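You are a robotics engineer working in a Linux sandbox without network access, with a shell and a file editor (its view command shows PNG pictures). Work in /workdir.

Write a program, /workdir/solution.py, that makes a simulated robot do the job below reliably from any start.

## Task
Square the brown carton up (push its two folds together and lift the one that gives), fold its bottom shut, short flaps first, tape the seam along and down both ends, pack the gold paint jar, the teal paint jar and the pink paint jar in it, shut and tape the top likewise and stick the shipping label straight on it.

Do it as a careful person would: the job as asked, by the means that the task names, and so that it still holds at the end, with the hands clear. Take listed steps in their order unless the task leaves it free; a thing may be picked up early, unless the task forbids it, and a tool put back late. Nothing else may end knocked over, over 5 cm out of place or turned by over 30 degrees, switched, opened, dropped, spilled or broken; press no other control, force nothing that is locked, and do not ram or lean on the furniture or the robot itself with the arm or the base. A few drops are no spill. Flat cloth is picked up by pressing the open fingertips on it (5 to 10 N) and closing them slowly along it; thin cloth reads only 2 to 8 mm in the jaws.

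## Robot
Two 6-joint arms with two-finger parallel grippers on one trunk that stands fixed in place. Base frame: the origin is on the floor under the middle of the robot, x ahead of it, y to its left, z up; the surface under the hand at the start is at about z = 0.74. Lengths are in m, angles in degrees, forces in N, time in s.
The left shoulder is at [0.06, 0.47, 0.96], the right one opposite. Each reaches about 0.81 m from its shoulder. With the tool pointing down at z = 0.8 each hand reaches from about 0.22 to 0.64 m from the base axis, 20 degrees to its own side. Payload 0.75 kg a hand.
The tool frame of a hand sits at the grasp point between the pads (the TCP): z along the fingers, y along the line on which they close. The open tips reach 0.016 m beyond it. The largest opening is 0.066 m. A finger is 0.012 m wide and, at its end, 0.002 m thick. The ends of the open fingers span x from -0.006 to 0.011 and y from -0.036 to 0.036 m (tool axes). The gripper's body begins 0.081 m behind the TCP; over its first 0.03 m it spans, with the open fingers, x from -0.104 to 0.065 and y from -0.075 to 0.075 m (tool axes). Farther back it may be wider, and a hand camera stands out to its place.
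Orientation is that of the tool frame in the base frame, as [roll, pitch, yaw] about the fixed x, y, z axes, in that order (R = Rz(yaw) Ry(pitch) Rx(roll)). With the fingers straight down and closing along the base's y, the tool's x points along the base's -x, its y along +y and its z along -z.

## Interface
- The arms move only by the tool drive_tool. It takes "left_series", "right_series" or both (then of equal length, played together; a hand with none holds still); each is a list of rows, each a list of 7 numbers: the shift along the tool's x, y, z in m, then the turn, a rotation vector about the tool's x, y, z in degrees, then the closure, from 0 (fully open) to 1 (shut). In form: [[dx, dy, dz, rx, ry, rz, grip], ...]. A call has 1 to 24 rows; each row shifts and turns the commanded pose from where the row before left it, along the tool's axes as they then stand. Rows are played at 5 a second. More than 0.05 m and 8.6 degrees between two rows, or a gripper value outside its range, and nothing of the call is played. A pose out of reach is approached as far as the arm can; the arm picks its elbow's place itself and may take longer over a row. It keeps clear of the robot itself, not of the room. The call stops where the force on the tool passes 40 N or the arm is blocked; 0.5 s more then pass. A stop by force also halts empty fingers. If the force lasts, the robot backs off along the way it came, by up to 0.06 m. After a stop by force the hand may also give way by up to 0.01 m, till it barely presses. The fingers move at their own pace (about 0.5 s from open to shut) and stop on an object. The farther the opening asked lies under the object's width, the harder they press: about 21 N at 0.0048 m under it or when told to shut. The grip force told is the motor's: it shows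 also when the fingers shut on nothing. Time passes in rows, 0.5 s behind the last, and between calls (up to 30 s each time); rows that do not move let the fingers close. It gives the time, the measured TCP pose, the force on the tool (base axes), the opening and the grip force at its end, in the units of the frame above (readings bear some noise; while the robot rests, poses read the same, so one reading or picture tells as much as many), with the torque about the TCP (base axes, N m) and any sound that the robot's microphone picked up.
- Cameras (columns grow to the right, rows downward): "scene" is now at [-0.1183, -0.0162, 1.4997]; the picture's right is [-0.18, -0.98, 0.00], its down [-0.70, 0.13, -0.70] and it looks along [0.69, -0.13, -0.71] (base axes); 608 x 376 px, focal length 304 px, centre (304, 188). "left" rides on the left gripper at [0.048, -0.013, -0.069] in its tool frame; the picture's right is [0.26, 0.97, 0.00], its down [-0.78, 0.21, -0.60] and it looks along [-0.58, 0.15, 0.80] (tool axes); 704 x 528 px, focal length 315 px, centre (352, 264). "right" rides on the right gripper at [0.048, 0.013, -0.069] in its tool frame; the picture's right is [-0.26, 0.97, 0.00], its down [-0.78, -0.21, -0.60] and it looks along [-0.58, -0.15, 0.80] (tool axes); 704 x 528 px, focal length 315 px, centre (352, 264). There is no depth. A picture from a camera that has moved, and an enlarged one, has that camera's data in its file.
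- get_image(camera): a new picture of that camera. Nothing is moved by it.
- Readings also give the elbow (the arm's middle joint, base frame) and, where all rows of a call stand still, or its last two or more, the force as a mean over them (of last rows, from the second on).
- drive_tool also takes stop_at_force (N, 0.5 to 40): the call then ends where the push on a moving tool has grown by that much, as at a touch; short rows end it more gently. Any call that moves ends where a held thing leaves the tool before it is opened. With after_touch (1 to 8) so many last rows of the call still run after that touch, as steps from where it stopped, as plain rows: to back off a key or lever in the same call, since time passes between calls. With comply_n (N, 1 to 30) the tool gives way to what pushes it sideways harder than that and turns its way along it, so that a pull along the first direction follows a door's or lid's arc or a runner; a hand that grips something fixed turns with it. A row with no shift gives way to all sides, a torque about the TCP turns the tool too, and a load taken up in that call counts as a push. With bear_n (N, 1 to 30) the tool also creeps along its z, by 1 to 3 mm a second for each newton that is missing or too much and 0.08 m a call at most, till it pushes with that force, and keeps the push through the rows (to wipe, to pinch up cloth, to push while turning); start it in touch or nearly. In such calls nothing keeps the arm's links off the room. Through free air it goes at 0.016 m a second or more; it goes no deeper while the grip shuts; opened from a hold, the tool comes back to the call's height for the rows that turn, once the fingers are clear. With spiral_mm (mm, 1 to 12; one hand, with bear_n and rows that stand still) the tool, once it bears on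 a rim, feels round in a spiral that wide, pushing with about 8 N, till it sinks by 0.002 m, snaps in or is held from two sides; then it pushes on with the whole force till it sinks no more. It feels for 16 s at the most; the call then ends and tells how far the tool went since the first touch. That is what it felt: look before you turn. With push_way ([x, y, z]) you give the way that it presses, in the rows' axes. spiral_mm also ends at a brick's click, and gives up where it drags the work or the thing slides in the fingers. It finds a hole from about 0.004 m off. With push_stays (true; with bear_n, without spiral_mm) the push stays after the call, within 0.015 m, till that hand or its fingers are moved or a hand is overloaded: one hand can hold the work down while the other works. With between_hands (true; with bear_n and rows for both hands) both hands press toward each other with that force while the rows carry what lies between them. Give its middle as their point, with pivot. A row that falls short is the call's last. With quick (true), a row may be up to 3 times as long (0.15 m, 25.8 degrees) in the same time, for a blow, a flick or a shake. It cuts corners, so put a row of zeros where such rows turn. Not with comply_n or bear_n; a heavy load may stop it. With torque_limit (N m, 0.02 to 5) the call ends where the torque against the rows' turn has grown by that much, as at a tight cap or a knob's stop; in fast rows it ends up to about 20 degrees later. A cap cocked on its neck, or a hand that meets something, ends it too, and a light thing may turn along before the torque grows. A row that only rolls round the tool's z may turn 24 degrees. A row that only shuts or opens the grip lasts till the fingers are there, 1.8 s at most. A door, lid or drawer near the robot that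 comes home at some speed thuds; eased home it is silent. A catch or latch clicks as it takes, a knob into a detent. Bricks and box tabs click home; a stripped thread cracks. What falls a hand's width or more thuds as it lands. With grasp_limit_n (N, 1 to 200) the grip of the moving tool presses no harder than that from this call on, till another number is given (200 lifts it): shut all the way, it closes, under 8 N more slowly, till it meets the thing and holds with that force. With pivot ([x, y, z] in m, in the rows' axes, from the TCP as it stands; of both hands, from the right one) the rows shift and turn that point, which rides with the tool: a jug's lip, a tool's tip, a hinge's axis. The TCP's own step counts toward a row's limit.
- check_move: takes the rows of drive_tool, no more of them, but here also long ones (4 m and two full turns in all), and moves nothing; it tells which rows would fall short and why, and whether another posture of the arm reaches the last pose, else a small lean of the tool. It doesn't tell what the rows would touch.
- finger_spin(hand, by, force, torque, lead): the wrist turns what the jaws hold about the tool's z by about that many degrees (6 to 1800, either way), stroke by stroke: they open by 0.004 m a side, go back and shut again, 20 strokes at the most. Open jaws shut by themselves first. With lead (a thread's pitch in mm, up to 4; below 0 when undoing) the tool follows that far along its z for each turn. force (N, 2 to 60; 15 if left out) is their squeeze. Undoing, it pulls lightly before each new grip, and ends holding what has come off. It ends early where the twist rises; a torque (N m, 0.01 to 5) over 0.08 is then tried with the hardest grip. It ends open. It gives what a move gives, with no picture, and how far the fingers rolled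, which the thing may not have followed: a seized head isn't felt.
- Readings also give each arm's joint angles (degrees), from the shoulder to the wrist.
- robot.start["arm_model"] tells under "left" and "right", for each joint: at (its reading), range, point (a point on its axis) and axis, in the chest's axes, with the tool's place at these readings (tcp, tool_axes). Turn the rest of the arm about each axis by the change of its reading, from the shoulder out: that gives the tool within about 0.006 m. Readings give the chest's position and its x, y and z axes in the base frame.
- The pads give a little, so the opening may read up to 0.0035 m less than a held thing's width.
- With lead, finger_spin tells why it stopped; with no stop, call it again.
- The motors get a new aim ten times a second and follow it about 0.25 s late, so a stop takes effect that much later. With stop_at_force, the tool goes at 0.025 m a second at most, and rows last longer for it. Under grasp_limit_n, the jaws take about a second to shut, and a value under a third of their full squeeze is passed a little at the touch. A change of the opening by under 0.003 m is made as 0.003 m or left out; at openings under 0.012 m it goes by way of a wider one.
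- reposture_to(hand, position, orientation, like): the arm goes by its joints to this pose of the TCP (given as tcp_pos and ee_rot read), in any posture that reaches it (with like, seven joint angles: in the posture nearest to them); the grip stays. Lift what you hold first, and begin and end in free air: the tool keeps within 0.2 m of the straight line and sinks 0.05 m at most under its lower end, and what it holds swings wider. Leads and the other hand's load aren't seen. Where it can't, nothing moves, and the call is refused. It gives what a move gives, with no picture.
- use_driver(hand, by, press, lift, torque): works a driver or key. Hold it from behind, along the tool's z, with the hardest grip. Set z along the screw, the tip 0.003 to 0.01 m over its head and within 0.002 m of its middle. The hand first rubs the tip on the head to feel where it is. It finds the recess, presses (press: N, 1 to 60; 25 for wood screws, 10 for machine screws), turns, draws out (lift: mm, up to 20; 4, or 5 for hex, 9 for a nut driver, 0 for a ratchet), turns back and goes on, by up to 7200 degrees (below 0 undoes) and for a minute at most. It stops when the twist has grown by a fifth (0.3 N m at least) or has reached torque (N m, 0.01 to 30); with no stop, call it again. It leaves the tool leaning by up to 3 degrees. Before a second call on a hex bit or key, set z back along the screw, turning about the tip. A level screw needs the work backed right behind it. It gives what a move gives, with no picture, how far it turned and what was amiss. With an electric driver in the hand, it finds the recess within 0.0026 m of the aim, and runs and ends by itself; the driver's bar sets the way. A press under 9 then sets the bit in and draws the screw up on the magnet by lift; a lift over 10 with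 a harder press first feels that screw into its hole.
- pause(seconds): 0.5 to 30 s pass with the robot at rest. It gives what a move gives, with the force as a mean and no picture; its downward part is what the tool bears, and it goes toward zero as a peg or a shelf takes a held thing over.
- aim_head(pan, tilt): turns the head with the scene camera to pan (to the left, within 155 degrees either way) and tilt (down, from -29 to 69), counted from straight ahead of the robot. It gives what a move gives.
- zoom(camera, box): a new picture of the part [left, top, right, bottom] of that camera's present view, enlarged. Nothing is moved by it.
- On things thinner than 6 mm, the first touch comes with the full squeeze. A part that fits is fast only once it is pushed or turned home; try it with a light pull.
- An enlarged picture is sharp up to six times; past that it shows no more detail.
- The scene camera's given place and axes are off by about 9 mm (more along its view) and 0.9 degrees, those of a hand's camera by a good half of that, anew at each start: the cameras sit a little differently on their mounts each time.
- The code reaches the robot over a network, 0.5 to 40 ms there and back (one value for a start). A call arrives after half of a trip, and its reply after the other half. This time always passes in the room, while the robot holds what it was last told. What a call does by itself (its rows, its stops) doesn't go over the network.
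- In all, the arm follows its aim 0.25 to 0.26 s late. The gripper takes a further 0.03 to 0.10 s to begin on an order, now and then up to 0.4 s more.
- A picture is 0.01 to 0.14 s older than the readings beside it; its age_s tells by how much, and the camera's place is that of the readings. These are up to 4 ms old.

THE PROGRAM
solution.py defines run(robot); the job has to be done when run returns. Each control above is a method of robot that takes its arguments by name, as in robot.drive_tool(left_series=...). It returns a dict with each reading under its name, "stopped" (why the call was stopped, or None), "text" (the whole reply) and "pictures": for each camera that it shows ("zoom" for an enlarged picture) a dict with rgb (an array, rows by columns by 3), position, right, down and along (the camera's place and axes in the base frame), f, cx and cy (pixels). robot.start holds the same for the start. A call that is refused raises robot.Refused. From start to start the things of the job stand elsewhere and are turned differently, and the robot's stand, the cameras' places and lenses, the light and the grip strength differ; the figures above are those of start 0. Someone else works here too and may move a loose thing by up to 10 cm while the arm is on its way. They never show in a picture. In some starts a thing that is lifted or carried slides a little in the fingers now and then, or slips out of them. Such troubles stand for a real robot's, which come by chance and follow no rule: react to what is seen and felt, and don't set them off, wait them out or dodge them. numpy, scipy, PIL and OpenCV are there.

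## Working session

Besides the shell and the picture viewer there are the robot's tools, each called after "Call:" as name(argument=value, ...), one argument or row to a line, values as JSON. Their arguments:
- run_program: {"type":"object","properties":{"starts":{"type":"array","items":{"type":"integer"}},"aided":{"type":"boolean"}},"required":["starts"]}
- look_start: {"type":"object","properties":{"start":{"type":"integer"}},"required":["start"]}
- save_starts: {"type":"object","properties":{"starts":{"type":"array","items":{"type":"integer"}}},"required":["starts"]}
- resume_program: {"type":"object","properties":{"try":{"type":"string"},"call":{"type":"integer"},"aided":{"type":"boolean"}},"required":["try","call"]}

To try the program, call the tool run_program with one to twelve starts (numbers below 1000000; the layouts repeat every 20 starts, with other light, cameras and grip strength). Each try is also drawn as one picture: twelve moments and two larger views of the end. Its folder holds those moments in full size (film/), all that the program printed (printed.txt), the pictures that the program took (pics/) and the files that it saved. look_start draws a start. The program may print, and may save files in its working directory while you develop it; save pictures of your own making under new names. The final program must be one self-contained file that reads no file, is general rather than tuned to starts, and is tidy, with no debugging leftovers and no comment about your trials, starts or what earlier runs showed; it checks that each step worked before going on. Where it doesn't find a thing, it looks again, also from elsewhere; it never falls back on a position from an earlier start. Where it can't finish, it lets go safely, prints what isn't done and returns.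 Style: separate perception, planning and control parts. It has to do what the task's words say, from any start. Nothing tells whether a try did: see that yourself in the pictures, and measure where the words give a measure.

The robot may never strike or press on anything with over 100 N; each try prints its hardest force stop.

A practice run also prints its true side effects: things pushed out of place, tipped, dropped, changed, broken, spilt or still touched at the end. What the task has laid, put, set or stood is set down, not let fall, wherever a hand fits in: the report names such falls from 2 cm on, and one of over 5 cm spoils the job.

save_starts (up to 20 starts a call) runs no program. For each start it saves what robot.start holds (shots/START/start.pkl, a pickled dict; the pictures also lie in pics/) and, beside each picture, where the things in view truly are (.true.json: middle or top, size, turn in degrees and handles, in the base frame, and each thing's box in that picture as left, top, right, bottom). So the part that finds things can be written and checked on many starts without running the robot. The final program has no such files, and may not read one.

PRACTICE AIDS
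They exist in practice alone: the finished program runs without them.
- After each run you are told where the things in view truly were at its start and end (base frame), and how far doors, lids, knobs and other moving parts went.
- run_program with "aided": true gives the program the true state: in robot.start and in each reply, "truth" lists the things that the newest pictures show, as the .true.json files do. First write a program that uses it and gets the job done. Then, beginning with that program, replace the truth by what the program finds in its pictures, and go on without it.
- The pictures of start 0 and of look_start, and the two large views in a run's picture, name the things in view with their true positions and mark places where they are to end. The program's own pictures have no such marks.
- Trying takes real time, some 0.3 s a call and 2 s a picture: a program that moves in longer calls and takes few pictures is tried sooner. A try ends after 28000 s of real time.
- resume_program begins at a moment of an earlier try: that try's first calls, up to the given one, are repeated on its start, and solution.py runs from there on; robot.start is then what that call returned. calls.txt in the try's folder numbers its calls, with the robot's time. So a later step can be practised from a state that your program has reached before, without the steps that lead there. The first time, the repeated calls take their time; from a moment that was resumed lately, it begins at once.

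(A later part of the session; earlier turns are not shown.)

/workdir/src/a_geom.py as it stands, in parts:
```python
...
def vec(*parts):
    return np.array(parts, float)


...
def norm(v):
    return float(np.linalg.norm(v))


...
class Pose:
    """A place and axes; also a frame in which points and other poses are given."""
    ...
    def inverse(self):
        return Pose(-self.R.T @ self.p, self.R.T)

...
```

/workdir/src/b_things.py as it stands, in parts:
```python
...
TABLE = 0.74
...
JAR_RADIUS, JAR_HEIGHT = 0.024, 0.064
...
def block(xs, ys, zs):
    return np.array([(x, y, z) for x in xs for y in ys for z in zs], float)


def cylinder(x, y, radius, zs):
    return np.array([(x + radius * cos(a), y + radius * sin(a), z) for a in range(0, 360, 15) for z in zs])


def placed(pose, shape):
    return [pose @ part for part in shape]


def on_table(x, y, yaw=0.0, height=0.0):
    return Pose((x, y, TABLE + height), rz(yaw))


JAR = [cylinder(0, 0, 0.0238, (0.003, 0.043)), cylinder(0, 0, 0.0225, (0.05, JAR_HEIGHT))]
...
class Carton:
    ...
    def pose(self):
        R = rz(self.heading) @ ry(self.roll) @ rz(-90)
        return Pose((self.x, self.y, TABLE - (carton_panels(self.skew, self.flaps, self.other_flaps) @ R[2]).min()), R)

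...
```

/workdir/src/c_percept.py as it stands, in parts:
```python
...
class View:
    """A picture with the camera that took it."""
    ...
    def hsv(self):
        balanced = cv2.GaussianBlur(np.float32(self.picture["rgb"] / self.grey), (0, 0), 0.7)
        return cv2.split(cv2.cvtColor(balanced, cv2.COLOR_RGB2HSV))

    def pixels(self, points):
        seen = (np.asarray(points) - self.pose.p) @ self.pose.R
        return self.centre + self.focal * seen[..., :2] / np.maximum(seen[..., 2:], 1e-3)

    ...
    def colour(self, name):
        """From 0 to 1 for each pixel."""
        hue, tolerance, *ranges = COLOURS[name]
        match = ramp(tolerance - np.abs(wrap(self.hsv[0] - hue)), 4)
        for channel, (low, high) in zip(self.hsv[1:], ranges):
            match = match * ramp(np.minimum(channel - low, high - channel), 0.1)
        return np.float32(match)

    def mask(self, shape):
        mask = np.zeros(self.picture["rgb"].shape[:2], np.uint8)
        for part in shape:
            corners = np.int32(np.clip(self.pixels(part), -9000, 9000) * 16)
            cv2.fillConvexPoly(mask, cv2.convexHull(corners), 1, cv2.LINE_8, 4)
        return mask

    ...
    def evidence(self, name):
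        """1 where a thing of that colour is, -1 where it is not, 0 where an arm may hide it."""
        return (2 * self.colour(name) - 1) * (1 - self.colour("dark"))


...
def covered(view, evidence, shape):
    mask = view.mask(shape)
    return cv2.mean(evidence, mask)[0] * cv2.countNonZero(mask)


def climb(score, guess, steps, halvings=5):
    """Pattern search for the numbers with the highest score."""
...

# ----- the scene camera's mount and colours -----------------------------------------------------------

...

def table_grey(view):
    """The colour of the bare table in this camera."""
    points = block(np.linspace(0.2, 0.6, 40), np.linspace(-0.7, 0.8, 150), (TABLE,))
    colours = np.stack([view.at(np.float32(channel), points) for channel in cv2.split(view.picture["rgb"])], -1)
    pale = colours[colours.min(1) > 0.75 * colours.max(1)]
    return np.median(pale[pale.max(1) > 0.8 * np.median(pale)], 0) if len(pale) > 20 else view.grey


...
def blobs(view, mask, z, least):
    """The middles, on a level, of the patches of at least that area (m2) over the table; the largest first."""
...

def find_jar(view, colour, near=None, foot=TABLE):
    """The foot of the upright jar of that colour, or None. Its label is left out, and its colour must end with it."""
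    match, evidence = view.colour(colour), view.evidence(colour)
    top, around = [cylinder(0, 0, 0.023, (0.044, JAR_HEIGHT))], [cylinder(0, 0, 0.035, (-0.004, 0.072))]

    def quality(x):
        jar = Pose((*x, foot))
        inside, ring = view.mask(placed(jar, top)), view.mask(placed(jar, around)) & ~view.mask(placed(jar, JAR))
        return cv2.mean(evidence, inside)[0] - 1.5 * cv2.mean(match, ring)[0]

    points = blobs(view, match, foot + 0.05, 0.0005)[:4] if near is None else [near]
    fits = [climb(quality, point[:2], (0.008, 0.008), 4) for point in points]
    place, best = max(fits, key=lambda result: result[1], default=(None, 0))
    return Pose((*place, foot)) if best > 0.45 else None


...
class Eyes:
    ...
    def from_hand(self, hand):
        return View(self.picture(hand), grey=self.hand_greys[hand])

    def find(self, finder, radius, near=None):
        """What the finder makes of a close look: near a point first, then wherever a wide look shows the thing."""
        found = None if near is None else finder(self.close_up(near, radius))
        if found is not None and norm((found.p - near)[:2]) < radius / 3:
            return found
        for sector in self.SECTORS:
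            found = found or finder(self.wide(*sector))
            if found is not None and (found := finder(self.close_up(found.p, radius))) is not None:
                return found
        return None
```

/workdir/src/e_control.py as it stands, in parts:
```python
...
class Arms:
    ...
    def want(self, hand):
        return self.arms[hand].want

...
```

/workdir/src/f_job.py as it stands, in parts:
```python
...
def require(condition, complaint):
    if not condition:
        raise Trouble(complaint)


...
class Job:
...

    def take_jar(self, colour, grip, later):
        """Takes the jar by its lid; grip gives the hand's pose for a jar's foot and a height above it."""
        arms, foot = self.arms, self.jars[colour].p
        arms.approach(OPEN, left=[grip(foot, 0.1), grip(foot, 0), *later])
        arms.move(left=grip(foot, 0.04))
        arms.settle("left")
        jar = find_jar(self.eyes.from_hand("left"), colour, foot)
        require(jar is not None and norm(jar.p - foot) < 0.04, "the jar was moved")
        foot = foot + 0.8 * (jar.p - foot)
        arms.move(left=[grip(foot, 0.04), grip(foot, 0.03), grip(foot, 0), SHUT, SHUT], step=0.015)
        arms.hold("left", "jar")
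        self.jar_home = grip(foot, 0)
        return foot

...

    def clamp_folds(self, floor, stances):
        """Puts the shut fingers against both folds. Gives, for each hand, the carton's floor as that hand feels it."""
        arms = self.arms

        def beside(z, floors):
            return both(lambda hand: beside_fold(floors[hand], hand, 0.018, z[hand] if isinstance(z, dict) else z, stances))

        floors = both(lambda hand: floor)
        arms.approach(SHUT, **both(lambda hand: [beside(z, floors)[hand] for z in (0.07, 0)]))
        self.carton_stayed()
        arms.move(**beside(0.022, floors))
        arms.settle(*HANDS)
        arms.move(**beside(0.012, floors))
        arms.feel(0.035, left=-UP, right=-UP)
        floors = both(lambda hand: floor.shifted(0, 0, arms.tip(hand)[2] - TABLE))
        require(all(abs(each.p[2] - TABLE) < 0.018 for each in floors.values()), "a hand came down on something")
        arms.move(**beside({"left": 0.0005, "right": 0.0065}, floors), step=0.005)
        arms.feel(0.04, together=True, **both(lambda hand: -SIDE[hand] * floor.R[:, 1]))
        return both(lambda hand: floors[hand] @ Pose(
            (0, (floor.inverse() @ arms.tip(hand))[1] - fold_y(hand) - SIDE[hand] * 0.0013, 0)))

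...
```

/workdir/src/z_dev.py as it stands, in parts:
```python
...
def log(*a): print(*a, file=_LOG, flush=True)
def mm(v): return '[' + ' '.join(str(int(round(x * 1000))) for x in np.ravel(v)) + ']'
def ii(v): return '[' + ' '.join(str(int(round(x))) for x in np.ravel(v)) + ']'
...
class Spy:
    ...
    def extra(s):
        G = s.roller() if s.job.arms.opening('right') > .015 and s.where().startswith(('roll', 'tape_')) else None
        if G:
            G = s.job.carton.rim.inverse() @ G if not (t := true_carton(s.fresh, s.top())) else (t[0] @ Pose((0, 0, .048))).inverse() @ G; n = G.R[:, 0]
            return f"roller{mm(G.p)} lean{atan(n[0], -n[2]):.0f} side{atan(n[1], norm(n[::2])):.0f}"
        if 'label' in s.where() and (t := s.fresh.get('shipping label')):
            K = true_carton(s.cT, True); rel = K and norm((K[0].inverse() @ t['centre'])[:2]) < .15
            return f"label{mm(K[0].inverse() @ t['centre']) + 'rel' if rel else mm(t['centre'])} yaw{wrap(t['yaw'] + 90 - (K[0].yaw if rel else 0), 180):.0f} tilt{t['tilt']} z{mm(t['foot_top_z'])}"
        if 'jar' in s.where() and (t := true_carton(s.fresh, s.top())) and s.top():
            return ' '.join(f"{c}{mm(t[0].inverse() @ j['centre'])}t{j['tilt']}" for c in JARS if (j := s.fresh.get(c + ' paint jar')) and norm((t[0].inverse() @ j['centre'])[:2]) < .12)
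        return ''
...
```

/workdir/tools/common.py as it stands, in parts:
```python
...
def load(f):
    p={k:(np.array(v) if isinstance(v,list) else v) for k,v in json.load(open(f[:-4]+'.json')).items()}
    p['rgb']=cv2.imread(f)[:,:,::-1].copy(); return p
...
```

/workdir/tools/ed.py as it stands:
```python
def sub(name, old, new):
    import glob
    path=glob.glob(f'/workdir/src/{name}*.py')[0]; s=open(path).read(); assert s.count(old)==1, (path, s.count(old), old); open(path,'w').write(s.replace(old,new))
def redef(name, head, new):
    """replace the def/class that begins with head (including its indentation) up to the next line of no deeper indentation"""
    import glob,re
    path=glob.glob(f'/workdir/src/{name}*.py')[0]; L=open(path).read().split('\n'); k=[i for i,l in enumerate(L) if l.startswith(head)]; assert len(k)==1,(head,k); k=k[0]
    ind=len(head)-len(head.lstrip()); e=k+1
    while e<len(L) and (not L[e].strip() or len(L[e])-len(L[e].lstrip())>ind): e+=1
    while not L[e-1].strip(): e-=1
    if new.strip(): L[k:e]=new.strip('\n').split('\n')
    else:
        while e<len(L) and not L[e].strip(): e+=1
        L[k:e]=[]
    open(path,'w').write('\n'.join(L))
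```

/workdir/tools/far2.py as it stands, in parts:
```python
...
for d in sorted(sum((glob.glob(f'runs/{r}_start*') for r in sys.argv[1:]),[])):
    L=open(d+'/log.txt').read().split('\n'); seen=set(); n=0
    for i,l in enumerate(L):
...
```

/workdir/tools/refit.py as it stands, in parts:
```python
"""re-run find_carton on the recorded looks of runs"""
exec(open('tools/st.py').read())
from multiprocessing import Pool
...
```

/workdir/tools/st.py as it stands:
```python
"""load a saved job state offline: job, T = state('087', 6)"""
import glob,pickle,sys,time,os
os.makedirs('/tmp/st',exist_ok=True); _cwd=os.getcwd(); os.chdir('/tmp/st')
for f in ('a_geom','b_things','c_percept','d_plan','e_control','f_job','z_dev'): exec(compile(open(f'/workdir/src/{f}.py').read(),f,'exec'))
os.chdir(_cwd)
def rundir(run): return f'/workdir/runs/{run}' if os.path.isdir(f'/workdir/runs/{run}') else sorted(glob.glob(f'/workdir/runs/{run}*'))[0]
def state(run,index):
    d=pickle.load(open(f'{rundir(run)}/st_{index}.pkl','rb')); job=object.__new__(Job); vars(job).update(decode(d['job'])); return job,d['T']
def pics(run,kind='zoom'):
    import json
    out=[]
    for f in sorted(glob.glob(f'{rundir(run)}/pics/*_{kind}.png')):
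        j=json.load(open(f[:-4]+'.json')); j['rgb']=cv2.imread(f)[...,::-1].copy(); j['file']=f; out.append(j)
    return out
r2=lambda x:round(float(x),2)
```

```bash
cd /workdir && cat > /tmp/j.py <<'E'
exec(open('tools/st.py').read())
import re
for d in sorted(glob.glob('runs/110_start*')+glob.glob('runs/108_start*')):
    run=d[5:]; job,T=state(run,1); P=pics(run,'left')[1:]; L=open(d+'/log.txt').read().split('\n'); k=0; out=[]; floor=None
    for i,l in enumerate(L):
        m=re.match(r'>> saw (gold|teal|pink) \[(-?\d+) (-?\d+)\]',l)
        if m: colour,foot=m[1],vec(int(m[2])/1e3,int(m[3])/1e3,TABLE)
        if 'get_image left' in l:
            p=P[k]; k+=1
            if 'take_jar' not in l or len(out)>2: continue
            v=View(p,grey=job.eyes.hand_greys['left']); match, evidence = v.colour(colour), v.evidence(colour)
            top, around = [cylinder(0, 0, 0.023, (0.044, JAR_HEIGHT))], [cylinder(0, 0, 0.035, (-0.004, 0.072))]
            def q(x):
                jar = Pose(x); inside, ring = v.mask(placed(jar, top)), v.mask(placed(jar, around)) & ~v.mask(placed(jar, JAR))
                return cv2.mean(evidence, inside)[0]-1.5*cv2.mean(match, ring)[0]
            x,s=climb(lambda x:q((*x,TABLE)),foot[:2],(.008,.008),4)
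            lid=[cylinder(0,0,.023,(.046,JAR_HEIGHT))]
            y,s3=climb(lambda x:covered(v,evidence,placed(Pose(x),lid))-0,vec(*x,TABLE),(.004,.004,.006),3)
            ray=(vec(*x,TABLE+.06)-v.pose.p); ray/=-ray[2]
            def pos(a): return vec(*(x+a[:2]),TABLE)-ray*a[2]
            def sc(a):
                jar=Pose(pos(a)); return covered(v,np.float32(1-match),placed(jar,lid))*-1+covered(v,match,placed(jar,JAR))
            a,s4=climb(sc,vec(0,0,0),(.003,.003,.008),3)
            out.append(f"{colour[0]} z{(y[2]-TABLE)*1000:+.0f} z{a[2]*1000:+.0f} {mm(pos(a)[:2]-x)} q{q(pos(a)):.2f}")
    cl=[re.search(r'\|l p\[\d+ -?\d+ (\d+)\]',l) for l in L if 'clamp_folds' in l and '|l p' in l]
    print(run.replace('_start','.'),' | '.join(out),'  floor',min((int(c[1]) for c in cl),default=0)-753)
E
time python3 /tmp/j.py
```

```text
108.61 g z+10 z+9 [-5 3] q0.89 | t z+11 z+10 [-5 3] q0.95 | p z+11 z+9 [-8 6] q0.95   floor 5
108.64 g z+1 z-6 [4 -2] q0.91 | t z-3 z-8 [4 -3] q0.90 | p z-2 z-4 [2 -1] q0.96   floor 1
108.65 g z+3 z+2 [-1 1] q0.89 | t z+3 z+2 [-1 1] q0.91 | t z+4 z+2 [-1 1] q0.91   floor 6
108.66 g z-6 z-8 [3 -3] q0.89 | t z-1 z-7 [4 -2] q0.94 | p z-4 z-6 [2 -2] q0.95   floor 1
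108.67 g z-10 z-11 [4 -2] q0.89 | t z-9 z-10 [4 -3] q0.94 | p z-5 z-10 [4 -4] q0.93   floor -4
108.68 g z-1 z-2 [1 0] q0.89 | t z+0 z+0 [0 0] q0.94 | g z+1 z-2 [2 -1] q0.88   floor 4
108.70 g z+6 z+5 [-3 1] q0.90 | t z+7 z+6 [-4 1] q0.94 | p z+9 z+5 [-3 1] q0.96   floor 3
108.71 g z+0 z-1 [1 0] q0.93 | t z+1 z-2 [1 -1] q0.94 | p z+0 z-1 [1 -1] q0.96   floor -1
108.73 g z+2 z-1 [1 -1] q0.90 | t z+3 z+0 [0 0] q0.95 | p z+1 z+0 [0 0] q0.95   floor -3
108.75 g z-1 z-3 [2 -2] q0.87 | t z+2 z+1 [0 0] q0.93 | p z-4 z-6 [4 -3] q0.95   floor -3
108.78 g z+6 z+4 [-4 1] q0.90 | t z+5 z+5 [-3 2] q0.92 | p z+10 z+5 [-3 2] q0.95   floor 3
108.80 g z+8 z+2 [-1 1] q0.90 | t z+2 z-1 [1 -1] q0.91 | p z+5 z+3 [-1 2] q0.94   floor 7
110.61 g z+10 z+9 [-5 4] q0.89 | t z+11 z+10 [-5 3] q0.95 | t z+14 z+12 [-2 1] q0.72   floor 5
110.66 g z-8 z-8 [3 -2] q0.90 | t z-1 z-7 [4 -3] q0.94 | p z-5 z-6 [2 -2] q0.96   floor 1
110.68 g z-1 z-2 [1 0] q0.90 | t z-6 z+0 [507 0] q0.00 | t z+1 z+0 [0 0] q0.95   floor 5
110.73 g z+3 z-2 [1 0] q0.90 | t z+4 z+1 [-1 0] q0.96 | p z+2 z+0 [0 0] q0.96   floor -3
110.82 g z+2 z+1 [0 0] q0.90 | t z+1 z+2 [-1 1] q0.91 | p z+2 z+1 [0 0] q0.94   floor 6
110.83 g z-4 z-6 [3 -2] q0.92 | t z-4 z-4 [1 -1] q0.95 | p z-1 z-4 [2 -2] q0.95   floor -1
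110.84 g z+5 z-2 [1 -1] q0.89 | t z+0 z+0 [0 0] q0.92 | p z+0 z+0 [0 0] q0.96   floor 1
110.87 g z-3 z-5 [2 -1] q0.89 | t z-1 z-4 [2 -1] q0.94 | p z-3 z-6 [2 -3] q0.94   floor -4
110.89 g z+6 z+2 [-1 1] q0.89 | t z+7 z+6 [-3 3] q0.92 | p z+7 z+6 [-3 2] q0.95   floor 5
110.92 g z+1 z-2 [2 -1] q0.89 | t z+3 z+2 [-1 0] q0.96 | p z+7 z+2 [-1 0] q0.96   floor 0
110.94 g z-22 z-24 [6 -7] q0.91 | g z-23 z-25 [7 -7] q0.90 | g z-23 z-26 [7 -6] q0.89   floor -753
110.99 g z+4 z+0 [0 0] q0.90 | t z-1 z-2 [1 -1] q0.92 | p z+2 z+0 [0 0] q0.96   floor 1
real	0m11.328s
user	0m11.413s
sys	0m0.136s
```

```bash
cd /workdir && cat > /tmp/j.py <<'E'
exec(open('tools/st.py').read())
ims=[]
for run in ('110_start94','110_start61','108_start67','110_start84'):
    p=pics(run,'left')[0]; d=pickle.load(open(f'runs/{run}/st_0.pkl','rb')); job,T=state(run,0)
    tool=job.arms.arms['left'].want; v=View(p); rel=tool.inverse()@v.pose
    im=p['rgb'][...,::-1].copy()
    pts=v.pixels(tool@np.array([(x,y,.016) for x in (-.006,.011) for y in (-.036,.036)]))
    for q in pts: cv2.circle(im,tuple(int(round(a)) for a in q),3,(0,0,255),-1)
    print(run,r2(p['f']),p['cx'],p['cy'],mm(rel.p),ii(pts))
    ims.append(im[100:400,130:580])
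cv2.imwrite('/tmp/o.png',np.vstack([np.hstack(ims[:2]),np.hstack(ims[2:])]))
E
python3 /tmp/j.py
```

```text
110_start94 315.1 352.0 264.0 [44 -11 -64] [221 214 454 267 223 156 481 221]
110_start61 315.1 352.0 264.0 [47 -13 -69] [232 217 451 266 235 163 476 223]
108_start67 315.1 352.0 264.0 [48 -12 -69] [230 218 448 267 232 165 472 224]
110_start84 315.1 352.0 264.0 [48 -12 -69] [230 218 449 267 233 164 473 224]
```

View /tmp/o.png

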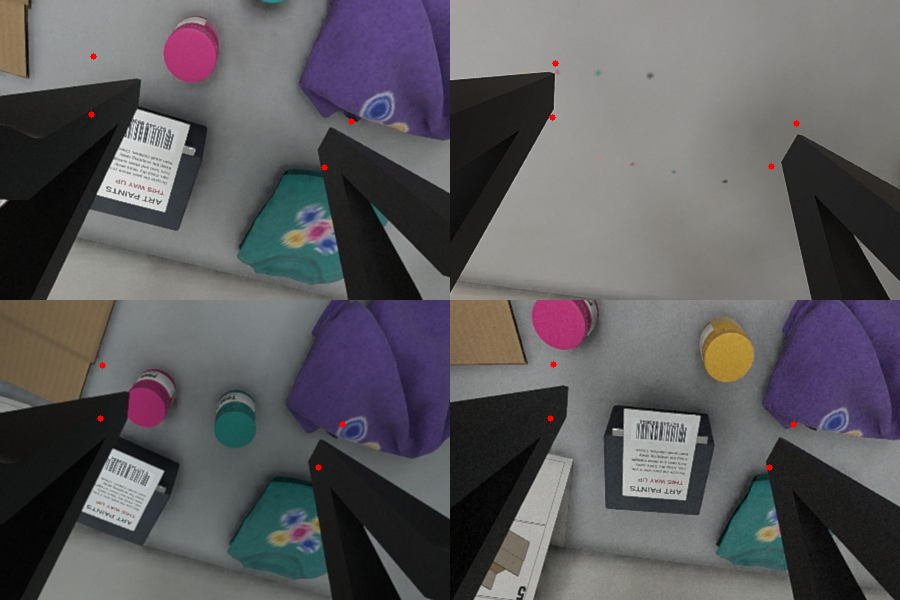

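```bash
cd /workdir && cat > /tmp/j.py <<'E'
exec(open('tools/st.py').read())
import re
for d in sorted(glob.glob('runs/110_start*')+glob.glob('runs/108_start*')):
    run=d[5:]; H=pickle.load(open(d+'/truth.pkl','rb')); L=open(d+'/log.txt').read().split('\n'); out=[]
    for i,l in enumerate(L):
        m=re.match(r'>> saw (gold|teal|pink) ',l)
        if m: colour=m[1]
        if 'get_image left' in l and 'take_jar' in l:
            n=int(re.match(r'#(\d+)',l)[1]); name=colour+' paint jar'
            a=next((H[k][name] for k in range(n,n-9,-1) if k in H and name in H[k]),None); b=H.get(n+1,{}).get(name)
            if a and b: out.append(mm(np.subtract(b['centre'],a['centre'])[:2]))
    print(run.replace('_start','.'),' '.join(out))
E
python3 /tmp/j.py; awk '/^=== 2 /,/SAYS/' runs/108_start65/log.txt | cut -c1-150 | tail -9
```

```text
108.61 [0 0] [-2 -2] [1 1] [0 0] [2 -3] [3 -2]
108.64 [2 3] [1 1] [2 1] [-2 2] [2 -1] [1 -1]
108.65 [-6 -6] [8 -3] [-8 -6] [-8 -7] [6 -8] [-7 2] [-6 4]
108.66 [1 0] [1 0] [1 1] [1 -1] [0 0] [2 -4]
108.67 [-1 -1] [1 1] [2 2] [-1 1] [1 -1] [-1 1]
108.68 [-5 -6] [-5 -6] [-3 -4] [0 1] [0 1]
108.70 [-1 -1] [0 -1] [-1 -2] [-1 -1] [3 -4] [0 0] [3 -2]
108.71 [-1 -1] [-2 -2] [-2 -2] [-1 -2] [-1 -1] [-1 0]
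108.73 [-1 0] [0 0] [0 0] [1 1] [-1 1] [-1 1]
108.75 [2 1] [2 1] [0 0] [1 3] [1 -1] [1 -1]
108.78 [-1 -1] [-1 -2] [0 -1] [-1 0] [2 0] [1 0]
108.80 [-1 -1] [-2 -1] [-1 -1] [-1 0] [0 -4] [3 -4]
110.61 [0 0] [-1 -2] [1 0] [1 0] [1 0] [0 -1] [2 -3]
110.66 [1 1] [1 1] [2 1]
110.68 [-5 -6] [0 0] [-5 -6] [-2 -5] [0 1] [0 1]
110.73 [0 0] [0 0] [0 0] [0 1] [0 0] [0 0]
110.82 [-3 -4] [-7 -5] [-7 -6]
110.83 [1 1] [0 0] [1 1]
110.84 [1 1] [1 0] [0 1] [0 1] [0 0] [1 0]
110.87 [-2 -2] [-1 -2] [-1 -2] [-1 1] [-4 2] [-4 3]
110.89 [-2 -1] [-1 -1] [-1 -1] [-1 0] [2 -1] [2 -2]
110.92 [0 0] [1 1] [1 1] [1 1] [0 0] [0 0] [1 -1]
110.94 [0 0] [0 0] [0 0] [0 0]
110.99 [2 2] [2 1] [3 1] [0 1] [2 -3] [3 0]
#33 find:1559 zoom scene
>> saw teal [325 73] ERR [-4 -1] tilt 0
>> plan_parking [0.364, 0.58, 0.74] strain 0.00 (2s)
#34 take_jar:1619 |l p[329 68 1007] e[1 0 -1] F[1 -1 4] w66.0 || C[429 -238 747] hrt[-4 -90 0] sk88  
#35 take_jar:1619 |l p[323 74 901] e[-2 1 0] F[1 0 4] w66.0 || C[429 -238 746] hrt[-4 -90 0] sk88  
#36 take_jar:1620 |l p[323 73 841] e[-2 0 0] F[1 -1 3] w66.0  
#37 take_jar:1622 get_image left
#38 take_jar:1625 |l p[318 65 820] e[-1 -9 19] F[-3 0 23] w0.0  
>> SAYS Trying to move the teal jar aside: the jar is not in the hand.
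```

```bash
cd /workdir && cat > /tmp/j.py <<'E'
exec(open('tools/st.py').read())
import re
def tips(views, tool, P):
    dark=np.max([v.hsv[2] for v in views],0)<0.6
    out=[]
    for (u,w),way in zip(np.int32(views[0].pixels(tool@P)),((1,-1),(-0.25,-1))):
        window=np.zeros_like(dark); window[max(0,w-70):w+90,u-90:u+90]=True
        lab,n=ndimage.label(dark&window); px=np.argwhere(lab==1+np.bincount(lab[lab>0]-1).argmax())[:,::-1]
        out.append(px[np.argsort(px@way)[-3:]].mean(0))
    return np.array(out)
P=np.array([(.008,-.0335,.016),(.008,.0335,.016)])
rows=[]
for d in sorted(glob.glob('runs/110_start*')+glob.glob('runs/108_start*')+glob.glob('runs/104_start*')):
    run=d[5:]; job,T=state(run,1); j0,_=state(run,0); PP=pics(run,'left'); g=job.eyes.hand_greys['left']
    tool=j0.arms.arms['left'].want; v0=View(PP[0],grey=g)
    res=[]
    for p in PP[1:4]:
        t=tips([v0,View(p,grey=g)],tool,P)
        f=optimize.least_squares(lambda x:(View(PP[0],Pose(x)).pixels(tool@P)-t).ravel(),np.zeros(3),x_scale=.001)
        res.append(mm(tool.R.T@v0.pose.R@f.x)+f'{np.abs(f.fun).max():.1f}')
    rows.append((tool.R.T@v0.pose.R@f.x,f.fun))
    print(run.replace('_start','.'),mm((tool.inverse()@v0.pose).p),' '.join(res))
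print(mm(np.mean([r[0] for r in rows],0)),mm(np.std([r[0] for r in rows],0)),np.mean([r[1] for r in rows],0))
E
python3 /tmp/j.py
```

```text
104.43 [48 -13 -69] [7 5 -21]1.4 [-4 -1 3]0.0 [-4 -1 3]0.0
104.44 [48 -13 -69] [-2 6 6]0.0 [-1 5 6]0.2 [-2 6 6]0.0
104.47 [48 -13 -69] [-7 -4 8]0.9 [-7 -4 8]0.7 [-7 -4 8]1.1
104.49 [48 -13 -69] [-6 2 1]1.9 [-5 2 1]2.0 [-6 2 1]1.9
104.52 [48 -13 -69] [6 -6 -4]0.4 [13 -4 -17]2.9 [6 -6 -4]0.2
104.54 [47 -13 -68] [4 -5 -13]0.2 [4 -5 -13]0.3 [14 -2 -31]4.5
104.55 [48 -13 -69] [1 -1 -6]0.7 [1 -1 -6]0.8 [1 -1 -6]0.7
104.56 [48 -12 -68] [-7 -1 9]1.7 [-1 2 -3]2.3 [-1 2 -4]2.2
104.57 [48 -13 -69] [-14 2 7]21.6 [-13 2 7]17.3 [-11 3 7]5.9
104.59 [48 -13 -69] [7 -3 -9]0.8 [7 -3 -9]0.3 [7 -3 -9]0.6
104.60 [47 -13 -69] [1 -2 -9]1.2 [1 -2 -9]1.0 [1 -2 -9]1.1
104.62 [48 -12 -69] [-4 3 0]0.6 [-4 3 0]0.5 [-4 3 0]0.5
108.61 [47 -13 -69] [-4 0 9]0.2 [-4 0 9]0.1 [-4 0 9]0.6
108.64 [48 -12 -69] [1 -5 -5]0.9 [1 -5 -6]0.6 [1 -5 -5]0.9
108.65 [48 -13 -69] [-5 9 2]0.2 [-5 9 2]0.4 [-5 9 2]0.3
108.66 [48 -13 -69] [4 -3 -6]0.3 [3 -3 -6]0.3 [3 -2 -6]0.2
108.67 [48 -12 -69] [8 -3 -9]0.4 [8 -3 -9]0.5 [8 -3 -9]0.3
108.68 [47 -13 -69] [0 4 -2]0.7 [0 4 -2]0.9 [13 -5 -20]11.5
108.70 [48 -13 -69] [2 -1 6]1.3 [2 -1 6]1.5 [1 -1 6]1.1
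108.71 [48 -13 -69] [1 4 -1]0.5 [1 4 -1]0.2 [1 3 -1]0.2
108.73 [47 -13 -69] [11 0 1]0.5 [11 0 1]0.5 [10 0 1]0.6
108.75 [47 -12 -69] [-7 -2 0]0.1 [-8 -2 2]0.2 [-8 -2 2]0.2
108.78 [48 -13 -69] [0 1 6]0.1 [0 1 6]0.1 [0 1 6]0.1
108.80 [48 -13 -68] [2 0 1]1.4 [2 0 1]1.1 [2 0 1]1.5
110.61 [47 -13 -69] [-4 0 9]0.2 [-4 0 9]0.2 [-4 0 9]0.7
110.66 [48 -13 -69] [4 -3 -6]0.3 [4 -3 -6]0.4 [3 -2 -6]0.2
110.68 [47 -13 -69] [0 4 -2]0.7 [0 4 -2]0.9 [0 4 -2]0.7
110.73 [47 -13 -69] [11 0 1]0.5 [11 0 1]0.5 [10 0 1]0.6
110.82 [48 -13 -69] [-7 6 3]0.2 [-8 6 3]0.3 [-7 6 2]0.1
110.83 [48 -13 -69] [23 10 -37]16.3 [23 10 -38]16.0 [0 0 -2]0.3
110.84 [48 -12 -69] [3 -1 -1]0.1 [3 -1 -2]0.1 [3 -1 -1]0.2
110.87 [48 -12 -69] [-2 3 -3]0.1 [-2 3 -3]0.0 [-7 0 5]7.9
110.89 [48 -13 -69] [8 5 -18]3.4 [-3 -1 6]0.8 [9 5 -20]3.2
110.92 [48 -12 -69] [2 -1 2]0.4 [2 -1 2]0.4 [2 -1 2]0.3
110.94 [44 -11 -64] [8 -7 -17]0.2 [8 -7 -17]0.2 [8 -6 -17]0.3
110.99 [48 -13 -69] [3 -5 0]0.4 [3 -4 0]0.2 [3 -4 0]0.3
[1 0 -2] [6 4 9] [ 0.1419 -0.5702 -0.1585  0.6365]
```

```bash
cd /workdir && cat > /tmp/j.py <<'E'
exec(open('tools/st.py').read())
import re
def tips(views, tool, P, thr):
    dark=np.max([v.hsv[2] for v in views],0)<thr
    out=[]
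    for (u,w),way in zip(np.int32(views[0].pixels(tool@P)),((1,-1),(-0.25,-1))):
        window=np.zeros_like(dark); window[max(0,w-70):w+90,u-90:u+90]=True
        lab,n=ndimage.label(dark&window); px=np.argwhere(lab==1+np.bincount(lab[lab>0]-1).argmax())[:,::-1]
        out.append(px[np.argsort(px@way)[-3:]].mean(0))
    return np.array(out)
P=np.array([(.008,-.0335,.016),(.008,.0335,.016)])
for d in sorted(glob.glob('runs/110_start*')+glob.glob('runs/108_start*')+glob.glob('runs/104_start*')):
    run=d[5:]; job,T=state(run,1); j0,_=state(run,0); PP=pics(run,'left'); g=job.eyes.hand_greys['left']
    tool=j0.arms.arms['left'].want; v0=View(PP[0],grey=g); V=[View(p,grey=g) for p in PP[1:7]]
    def fit(views,thr):
        t=tips(views,tool,P,thr); f=optimize.least_squares(lambda x:(View(PP[0],Pose(x)).pixels(tool@P)-t).ravel(),np.zeros(3),x_scale=.001); return tool.R.T@v0.pose.R@f.x
    ref=fit([v0]+V,.55)
    print(run.replace('_start','.'),mm(ref),' | '.join(' '.join(str(int(norm(fit([v0,v],thr)-ref)*1000)) for v in V[:3]) for thr in (.3,.38,.45,.52)))
E
python3 /tmp/j.py
```

```text
104.43 [-4 -1 3] 0 0 0 | 0 0 0 | 0 0 0 | 0 0 0
104.44 [-1 6 6] 1 1 1 | 1 1 1 | 0 0 1 | 1 1 1
104.47 [-7 -4 8] 5 10 5 | 0 0 0 | 0 0 0 | 0 0 0
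104.49 [-5 2 1] 0 0 0 | 1 0 0 | 0 0 0 | 0 0 0
104.52 [6 -6 -4] 12 10 9 | 1 1 1 | 0 0 0 | 0 0 0
104.54 [5 -5 -13] 12 14 6 | 1 0 0 | 0 0 0 | 0 0 0
104.55 [1 -1 -6] 0 0 0 | 0 0 0 | 0 0 0 | 0 0 0
104.56 [-7 -1 10] 0 0 0 | 0 0 0 | 0 0 0 | 0 0 0
104.57 [-11 2 10] 0 0 0 | 1 1 0 | 2 1 0 | 3 2 0
104.59 [7 -3 -9] 1 1 1 | 1 0 0 | 0 0 0 | 0 0 0
104.60 [2 -3 -9] 6 0 10 | 0 0 0 | 0 0 0 | 0 0 0
104.62 [-4 3 -1] 1 1 1 | 0 0 0 | 1 0 1 | 0 0 0
108.61 [-3 0 9] 0 0 0 | 0 0 0 | 1 1 0 | 0 0 0
108.64 [2 -5 -5] 4 1 10 | 1 1 1 | 1 1 1 | 1 1 1
108.65 [-4 9 2] 0 1 0 | 0 1 0 | 0 0 0 | 0 0 0
108.66 [4 -3 -6] 1 0 13 | 0 0 0 | 0 0 0 | 0 0 0
108.67 [9 -3 -9] 2 4 10 | 1 1 1 | 2 2 1 | 1 1 0
108.68 [1 4 -2] 0 1 17 | 0 0 18 | 1 1 18 | 0 0 22
108.70 [3 -1 6] 1 0 2 | 1 1 1 | 0 0 0 | 1 0 1
108.71 [2 4 -1] 1 1 3 | 0 0 0 | 1 1 1 | 1 1 1
108.73 [10 0 1] 0 0 0 | 0 0 0 | 0 0 0 | 0 0 0
108.75 [-8 -2 2] 4 1 7 | 0 0 0 | 0 0 0 | 0 0 0
108.78 [1 1 6] 1 1 1 | 0 1 0 | 0 0 0 | 0 0 0
108.80 [2 0 1] 0 0 5 | 0 0 0 | 0 0 0 | 0 0 0
110.61 [-4 0 9] 0 0 0 | 0 0 0 | 0 0 0 | 0 0 0
110.66 [3 -3 -6] 1 0 14 | 0 0 0 | 0 0 0 | 0 0 0
110.68 [1 4 -2] 0 0 0 | 0 0 0 | 1 0 0 | 0 0 0
110.73 [11 0 1] 0 0 0 | 0 0 0 | 0 0 0 | 0 0 0
110.82 [-7 6 2] 0 0 0 | 0 0 0 | 0 0 0 | 0 0 0
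110.83 [0 0 -2] 0 0 0 | 0 0 0 | 0 0 0 | 0 0 0
110.84 [4 -1 -1] 0 0 0 | 0 0 0 | 0 0 0 | 0 0 0
110.87 [-1 3 -4] 1 0 0 | 0 0 0 | 0 0 0 | 0 0 0
110.89 [-2 -1 6] 1 1 1 | 0 0 0 | 0 1 0 | 0 0 0
110.92 [2 0 2] 7 0 0 | 0 0 0 | 0 0 0 | 0 0 0
110.94 [8 -7 -17] 10 10 15 | 0 0 0 | 0 0 0 | 0 0 0
110.99 [3 -4 0] 4 1 1 | 1 1 0 | 1 0 0 | 1 0 0
```

```bash
cd /workdir && cp -r src /tmp/src_before110 && cat > /tmp/e.py <<'E'
exec(open('tools/ed.py').read())
sub('c_','''# ----- the scene camera's mount and colours -----------------------------------------------------------''','''# ----- the cameras' mounts and colours ----------------------------------------------------------------''')
sub('c_','''def table_grey(view):''','''def hand_mount_from(view, other, tool):
    """How the left hand's camera truly sits on its mount, from the corners of the open fingertips.

    Only the fingers are dark both in the view from that pose of the tool and in another one.
    """
    dark = np.maximum(view.hsv[2], other.hsv[2]) < 0.45
    corners, found = tool @ block((0.008,), (-0.0335, 0.0335), (0.016,)), []
    for (column, row), outward in zip(np.int32(view.pixels(corners)), ((1, -1), (-0.25, -1))):
        window = np.zeros_like(dark)
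        window[row - 70:row + 90, column - 90:column + 90] = True
        patches, _ = ndimage.label(dark & window)
        finger = np.argwhere(patches == 1 + np.bincount(patches.ravel(), minlength=2)[1:].argmax())[:, ::-1]
        found.append(max(finger, key=partial(np.dot, outward), default=(0, 0)))
    fit = optimize.least_squares(lambda x: np.ravel(View(view.picture, Pose(x)).pixels(corners) - found), np.zeros(3), x_scale=0.001)
    return Pose(fit.x if np.abs(fit.fun).max() < 3 and norm(fit.x) < 0.03 else (0, 0, 0))


def table_grey(view):''')
sub('c_','''    return Pose((*place, foot)) if best > 0.45 else None''','''    return Pose((*place, TABLE)) if best > (0.45 if near is None else 0.25) else None''')
sub('c_','''def find_jar(view, colour, near=None, foot=TABLE):''','''def find_jar(view, colour, near=None):''')
sub('c_','''        jar = Pose((*x, foot))
''','''        jar = on_table(*x)
''')
sub('c_','''blobs(view, match, foot + 0.05, 0.0005)''','''blobs(view, match, TABLE + 0.05, 0.0005)''')
sub('c_','''    return Pose((*place, TABLE)) if best''','''    return on_table(*place) if best''')
sub('c_','''    def find(self, finder, radius, near=None):''','''    def past_open_fingers(self, tool):
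        """The left hand's view, true to its fingers."""
        view = self.from_hand("left")
        first = View(self.robot.start["pictures"]["left"], grey=view.grey)
        return View(view.picture, hand_mount_from(view, first, tool), view.grey)

    def find(self, finder, radius, near=None):''')
sub('f_','''        jar = find_jar(self.eyes.from_hand("left"), colour, foot)
        require(jar is not None and norm(jar.p - foot) < 0.04, "the jar was moved")
        foot = foot + 0.8 * (jar.p - foot)
''','''        jar = find_jar(self.eyes.past_open_fingers(arms.pose("left")), colour, foot)
        require(jar is not None and norm(jar.p - foot) < 0.04, "the jar was moved")
        foot = jar.p
''')
E
python3 /tmp/e.py && grep -n "find_jar(" src/*.py && cat > /tmp/j.py <<'E'
exec(open('tools/st.py').read())
import re
allr=[]
for d in sorted(glob.glob('runs/110_start*')+glob.glob('runs/108_start*')):
    run=d[5:]; job,T=state(run,1); j0,_=state(run,0); PP=pics(run,'left'); P=PP[1:]; L=open(d+'/log.txt').read().split('\n'); k=0; out=[]; g=job.eyes.hand_greys['left']
    rel=j0.arms.arms['left'].want.inverse()@View(PP[0]).pose;H=pickle.load(open(d+'/truth.pkl','rb'))
    for i,l in enumerate(L):
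        m=re.match(r'>> saw (gold|teal|pink) \[(-?\d+) (-?\d+)\]',l)
        if m: colour,foot=m[1],vec(int(m[2])/1e3,int(m[3])/1e3,TABLE)
        if 'get_image left' in l:
            p=P[k]; k+=1
            if 'take_jar' not in l: continue
            v=View(p,grey=g); tool=v.pose@rel.inverse(); w=View(p,hand_mount_from(v,View(PP[0],grey=g),tool),g)
            a,b=find_jar(v,colour,foot),find_jar(w,colour,foot)
            n=int(re.match(r'#(\d+)',l)[1]); name=colour+' paint jar'
            t0=next((H[k][name] for k in range(n,n-9,-1) if k in H and name in H[k]),None); t1=H.get(n+1,{}).get(name)
            if a is None or b is None or not t1: out.append('-'); continue
            used=foot+.8*(a.p-foot); y=tool.R[:,1]; moved=np.subtract(t1['centre'],t0['centre'])@y; new=moved+(b.p-used)@y
            out.append(f'{moved*1000:.0f}>{new*1000:.0f}(x{(b.p-used)@tool.R[:,0]*1000:.0f})'); allr.append((moved,new))
    print(run.replace('_start','.'),' '.join(out))
print(np.std(allr,0),np.mean(allr,0))
E
python3 /tmp/j.py
```

```text
src/c_percept.py:199:def find_jar(view, colour, near=None):
src/f_job.py:85:        self.jars[colour] = self.find(f"{colour} jar", lambda view: find_jar(view, colour), 0.16, near)
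src/f_job.py:110:            if (jar := find_jar(ahead, colour)) is not None:
src/f_job.py:124:        jar = find_jar(self.eyes.past_open_fingers(arms.pose("left")), colour, foot)
108.61 0>-1(x2) -3>-2(x2) 1>1(x1) 0>-1(x1) 4>2(x1) 4>2(x2)
108.64 4>1(x-2) 1>-1(x-1) 2>0(x-1) 3>-1(x-2) 2>-1(x-2) 1>-1(x-2)
108.65 -8>-1(x-3) 5>13(x-2) -10>-2(x-3) -11>-3(x-3) -10>-2(x-5) -7>1(x-4) -7>0(x-4)
108.66 1>1(x2) 1>1(x1) 1>1(x2) -1>-1(x1) 0>-1(x1) 4>2(x0)
108.67 -1>1(x5) 1>2(x4) 3>3(x7) 1>2(x3) 1>1(x4) -1>-2(x4)
108.68 -8>-3(x0) -8>-3(x1) -5>-6(x-1) -1>4(x-3) -1>2(x-1)
108.70 -1>-2(x5) -1>-2(x5) -2>-3(x5) -1>-3(x4) 5>4(x5) - 4>3(x4)
108.71 -1>2(x-1) -3>0(x-0) -3>-0(x-1) -2>3(x1) -1>2(x3) -1>3(x2)
108.73 -1>1(x9) 0>2(x10) 0>1(x10) -1>-2(x10) -1>-2(x11) -1>-1(x10)
108.75 2>2(x-6) 2>1(x-5) 0>-1(x-5) 3>2(x-6) 1>-1(x-6) 1>-1(x-6)
108.78 -1>-0(x4) -2>-1(x3) -1>1(x4) 1>1(x4) 2>2(x3) 1>2(x4)
108.80 -1>-3(x2) -2>-4(x2) -1>-3(x1) -1>0(x1) 4>5(x2) 5>6(x3)
110.61 0>-0(x2) -2>-2(x1) 0>2(x-4) 1>-0(x2) -1>-1(x1) -1>-1(x1) 4>2(x2)
110.66 1>1(x2) 1>1(x1) 2>2(x2)
110.68 -8>-3(x1) - -8>-3(x0) -5>-2(x-1) -0>5(x-2) -1>2(x-1)
110.73 0>2(x10) 0>2(x9) 0>2(x10) 1>1(x11) 0>-0(x11) -0>0(x10)
110.82 -5>0(x-4) -9>-3(x-4) -9>-3(x-5)
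110.83 1>2(x-1) 0>0(x-1) 1>2(x-1)
110.84 1>1(x2) 1>1(x2) 1>1(x1) 1>-1(x2) 0>-1(x3) 1>0(x2)
110.87 -3>3(x-2) -2>2(x-2) -2>2(x-1) 1>5(x-3) -4>-2(x-4) -5>-2(x-5)
110.89 -2>-4(x2) -1>-3(x2) -1>-3(x1) -0>-1(x1) 2>1(x1) 3>1(x1)
110.92 0>-0(x3) 1>1(x2) 1>1(x3) 1>0(x3) 0>-1(x5) 0>-0(x4) 1>1(x3)
110.94 0>-4(x2) 0>-3(x3) 0>-3(x3) 0>-3(x3)
110.99 3>0(x3) 2>-1(x2) 3>1(x2) 1>-2(x2) 4>0(x3) 3>0(x3)
[0.0032 0.0024] [-0.0005  0.0001]
```

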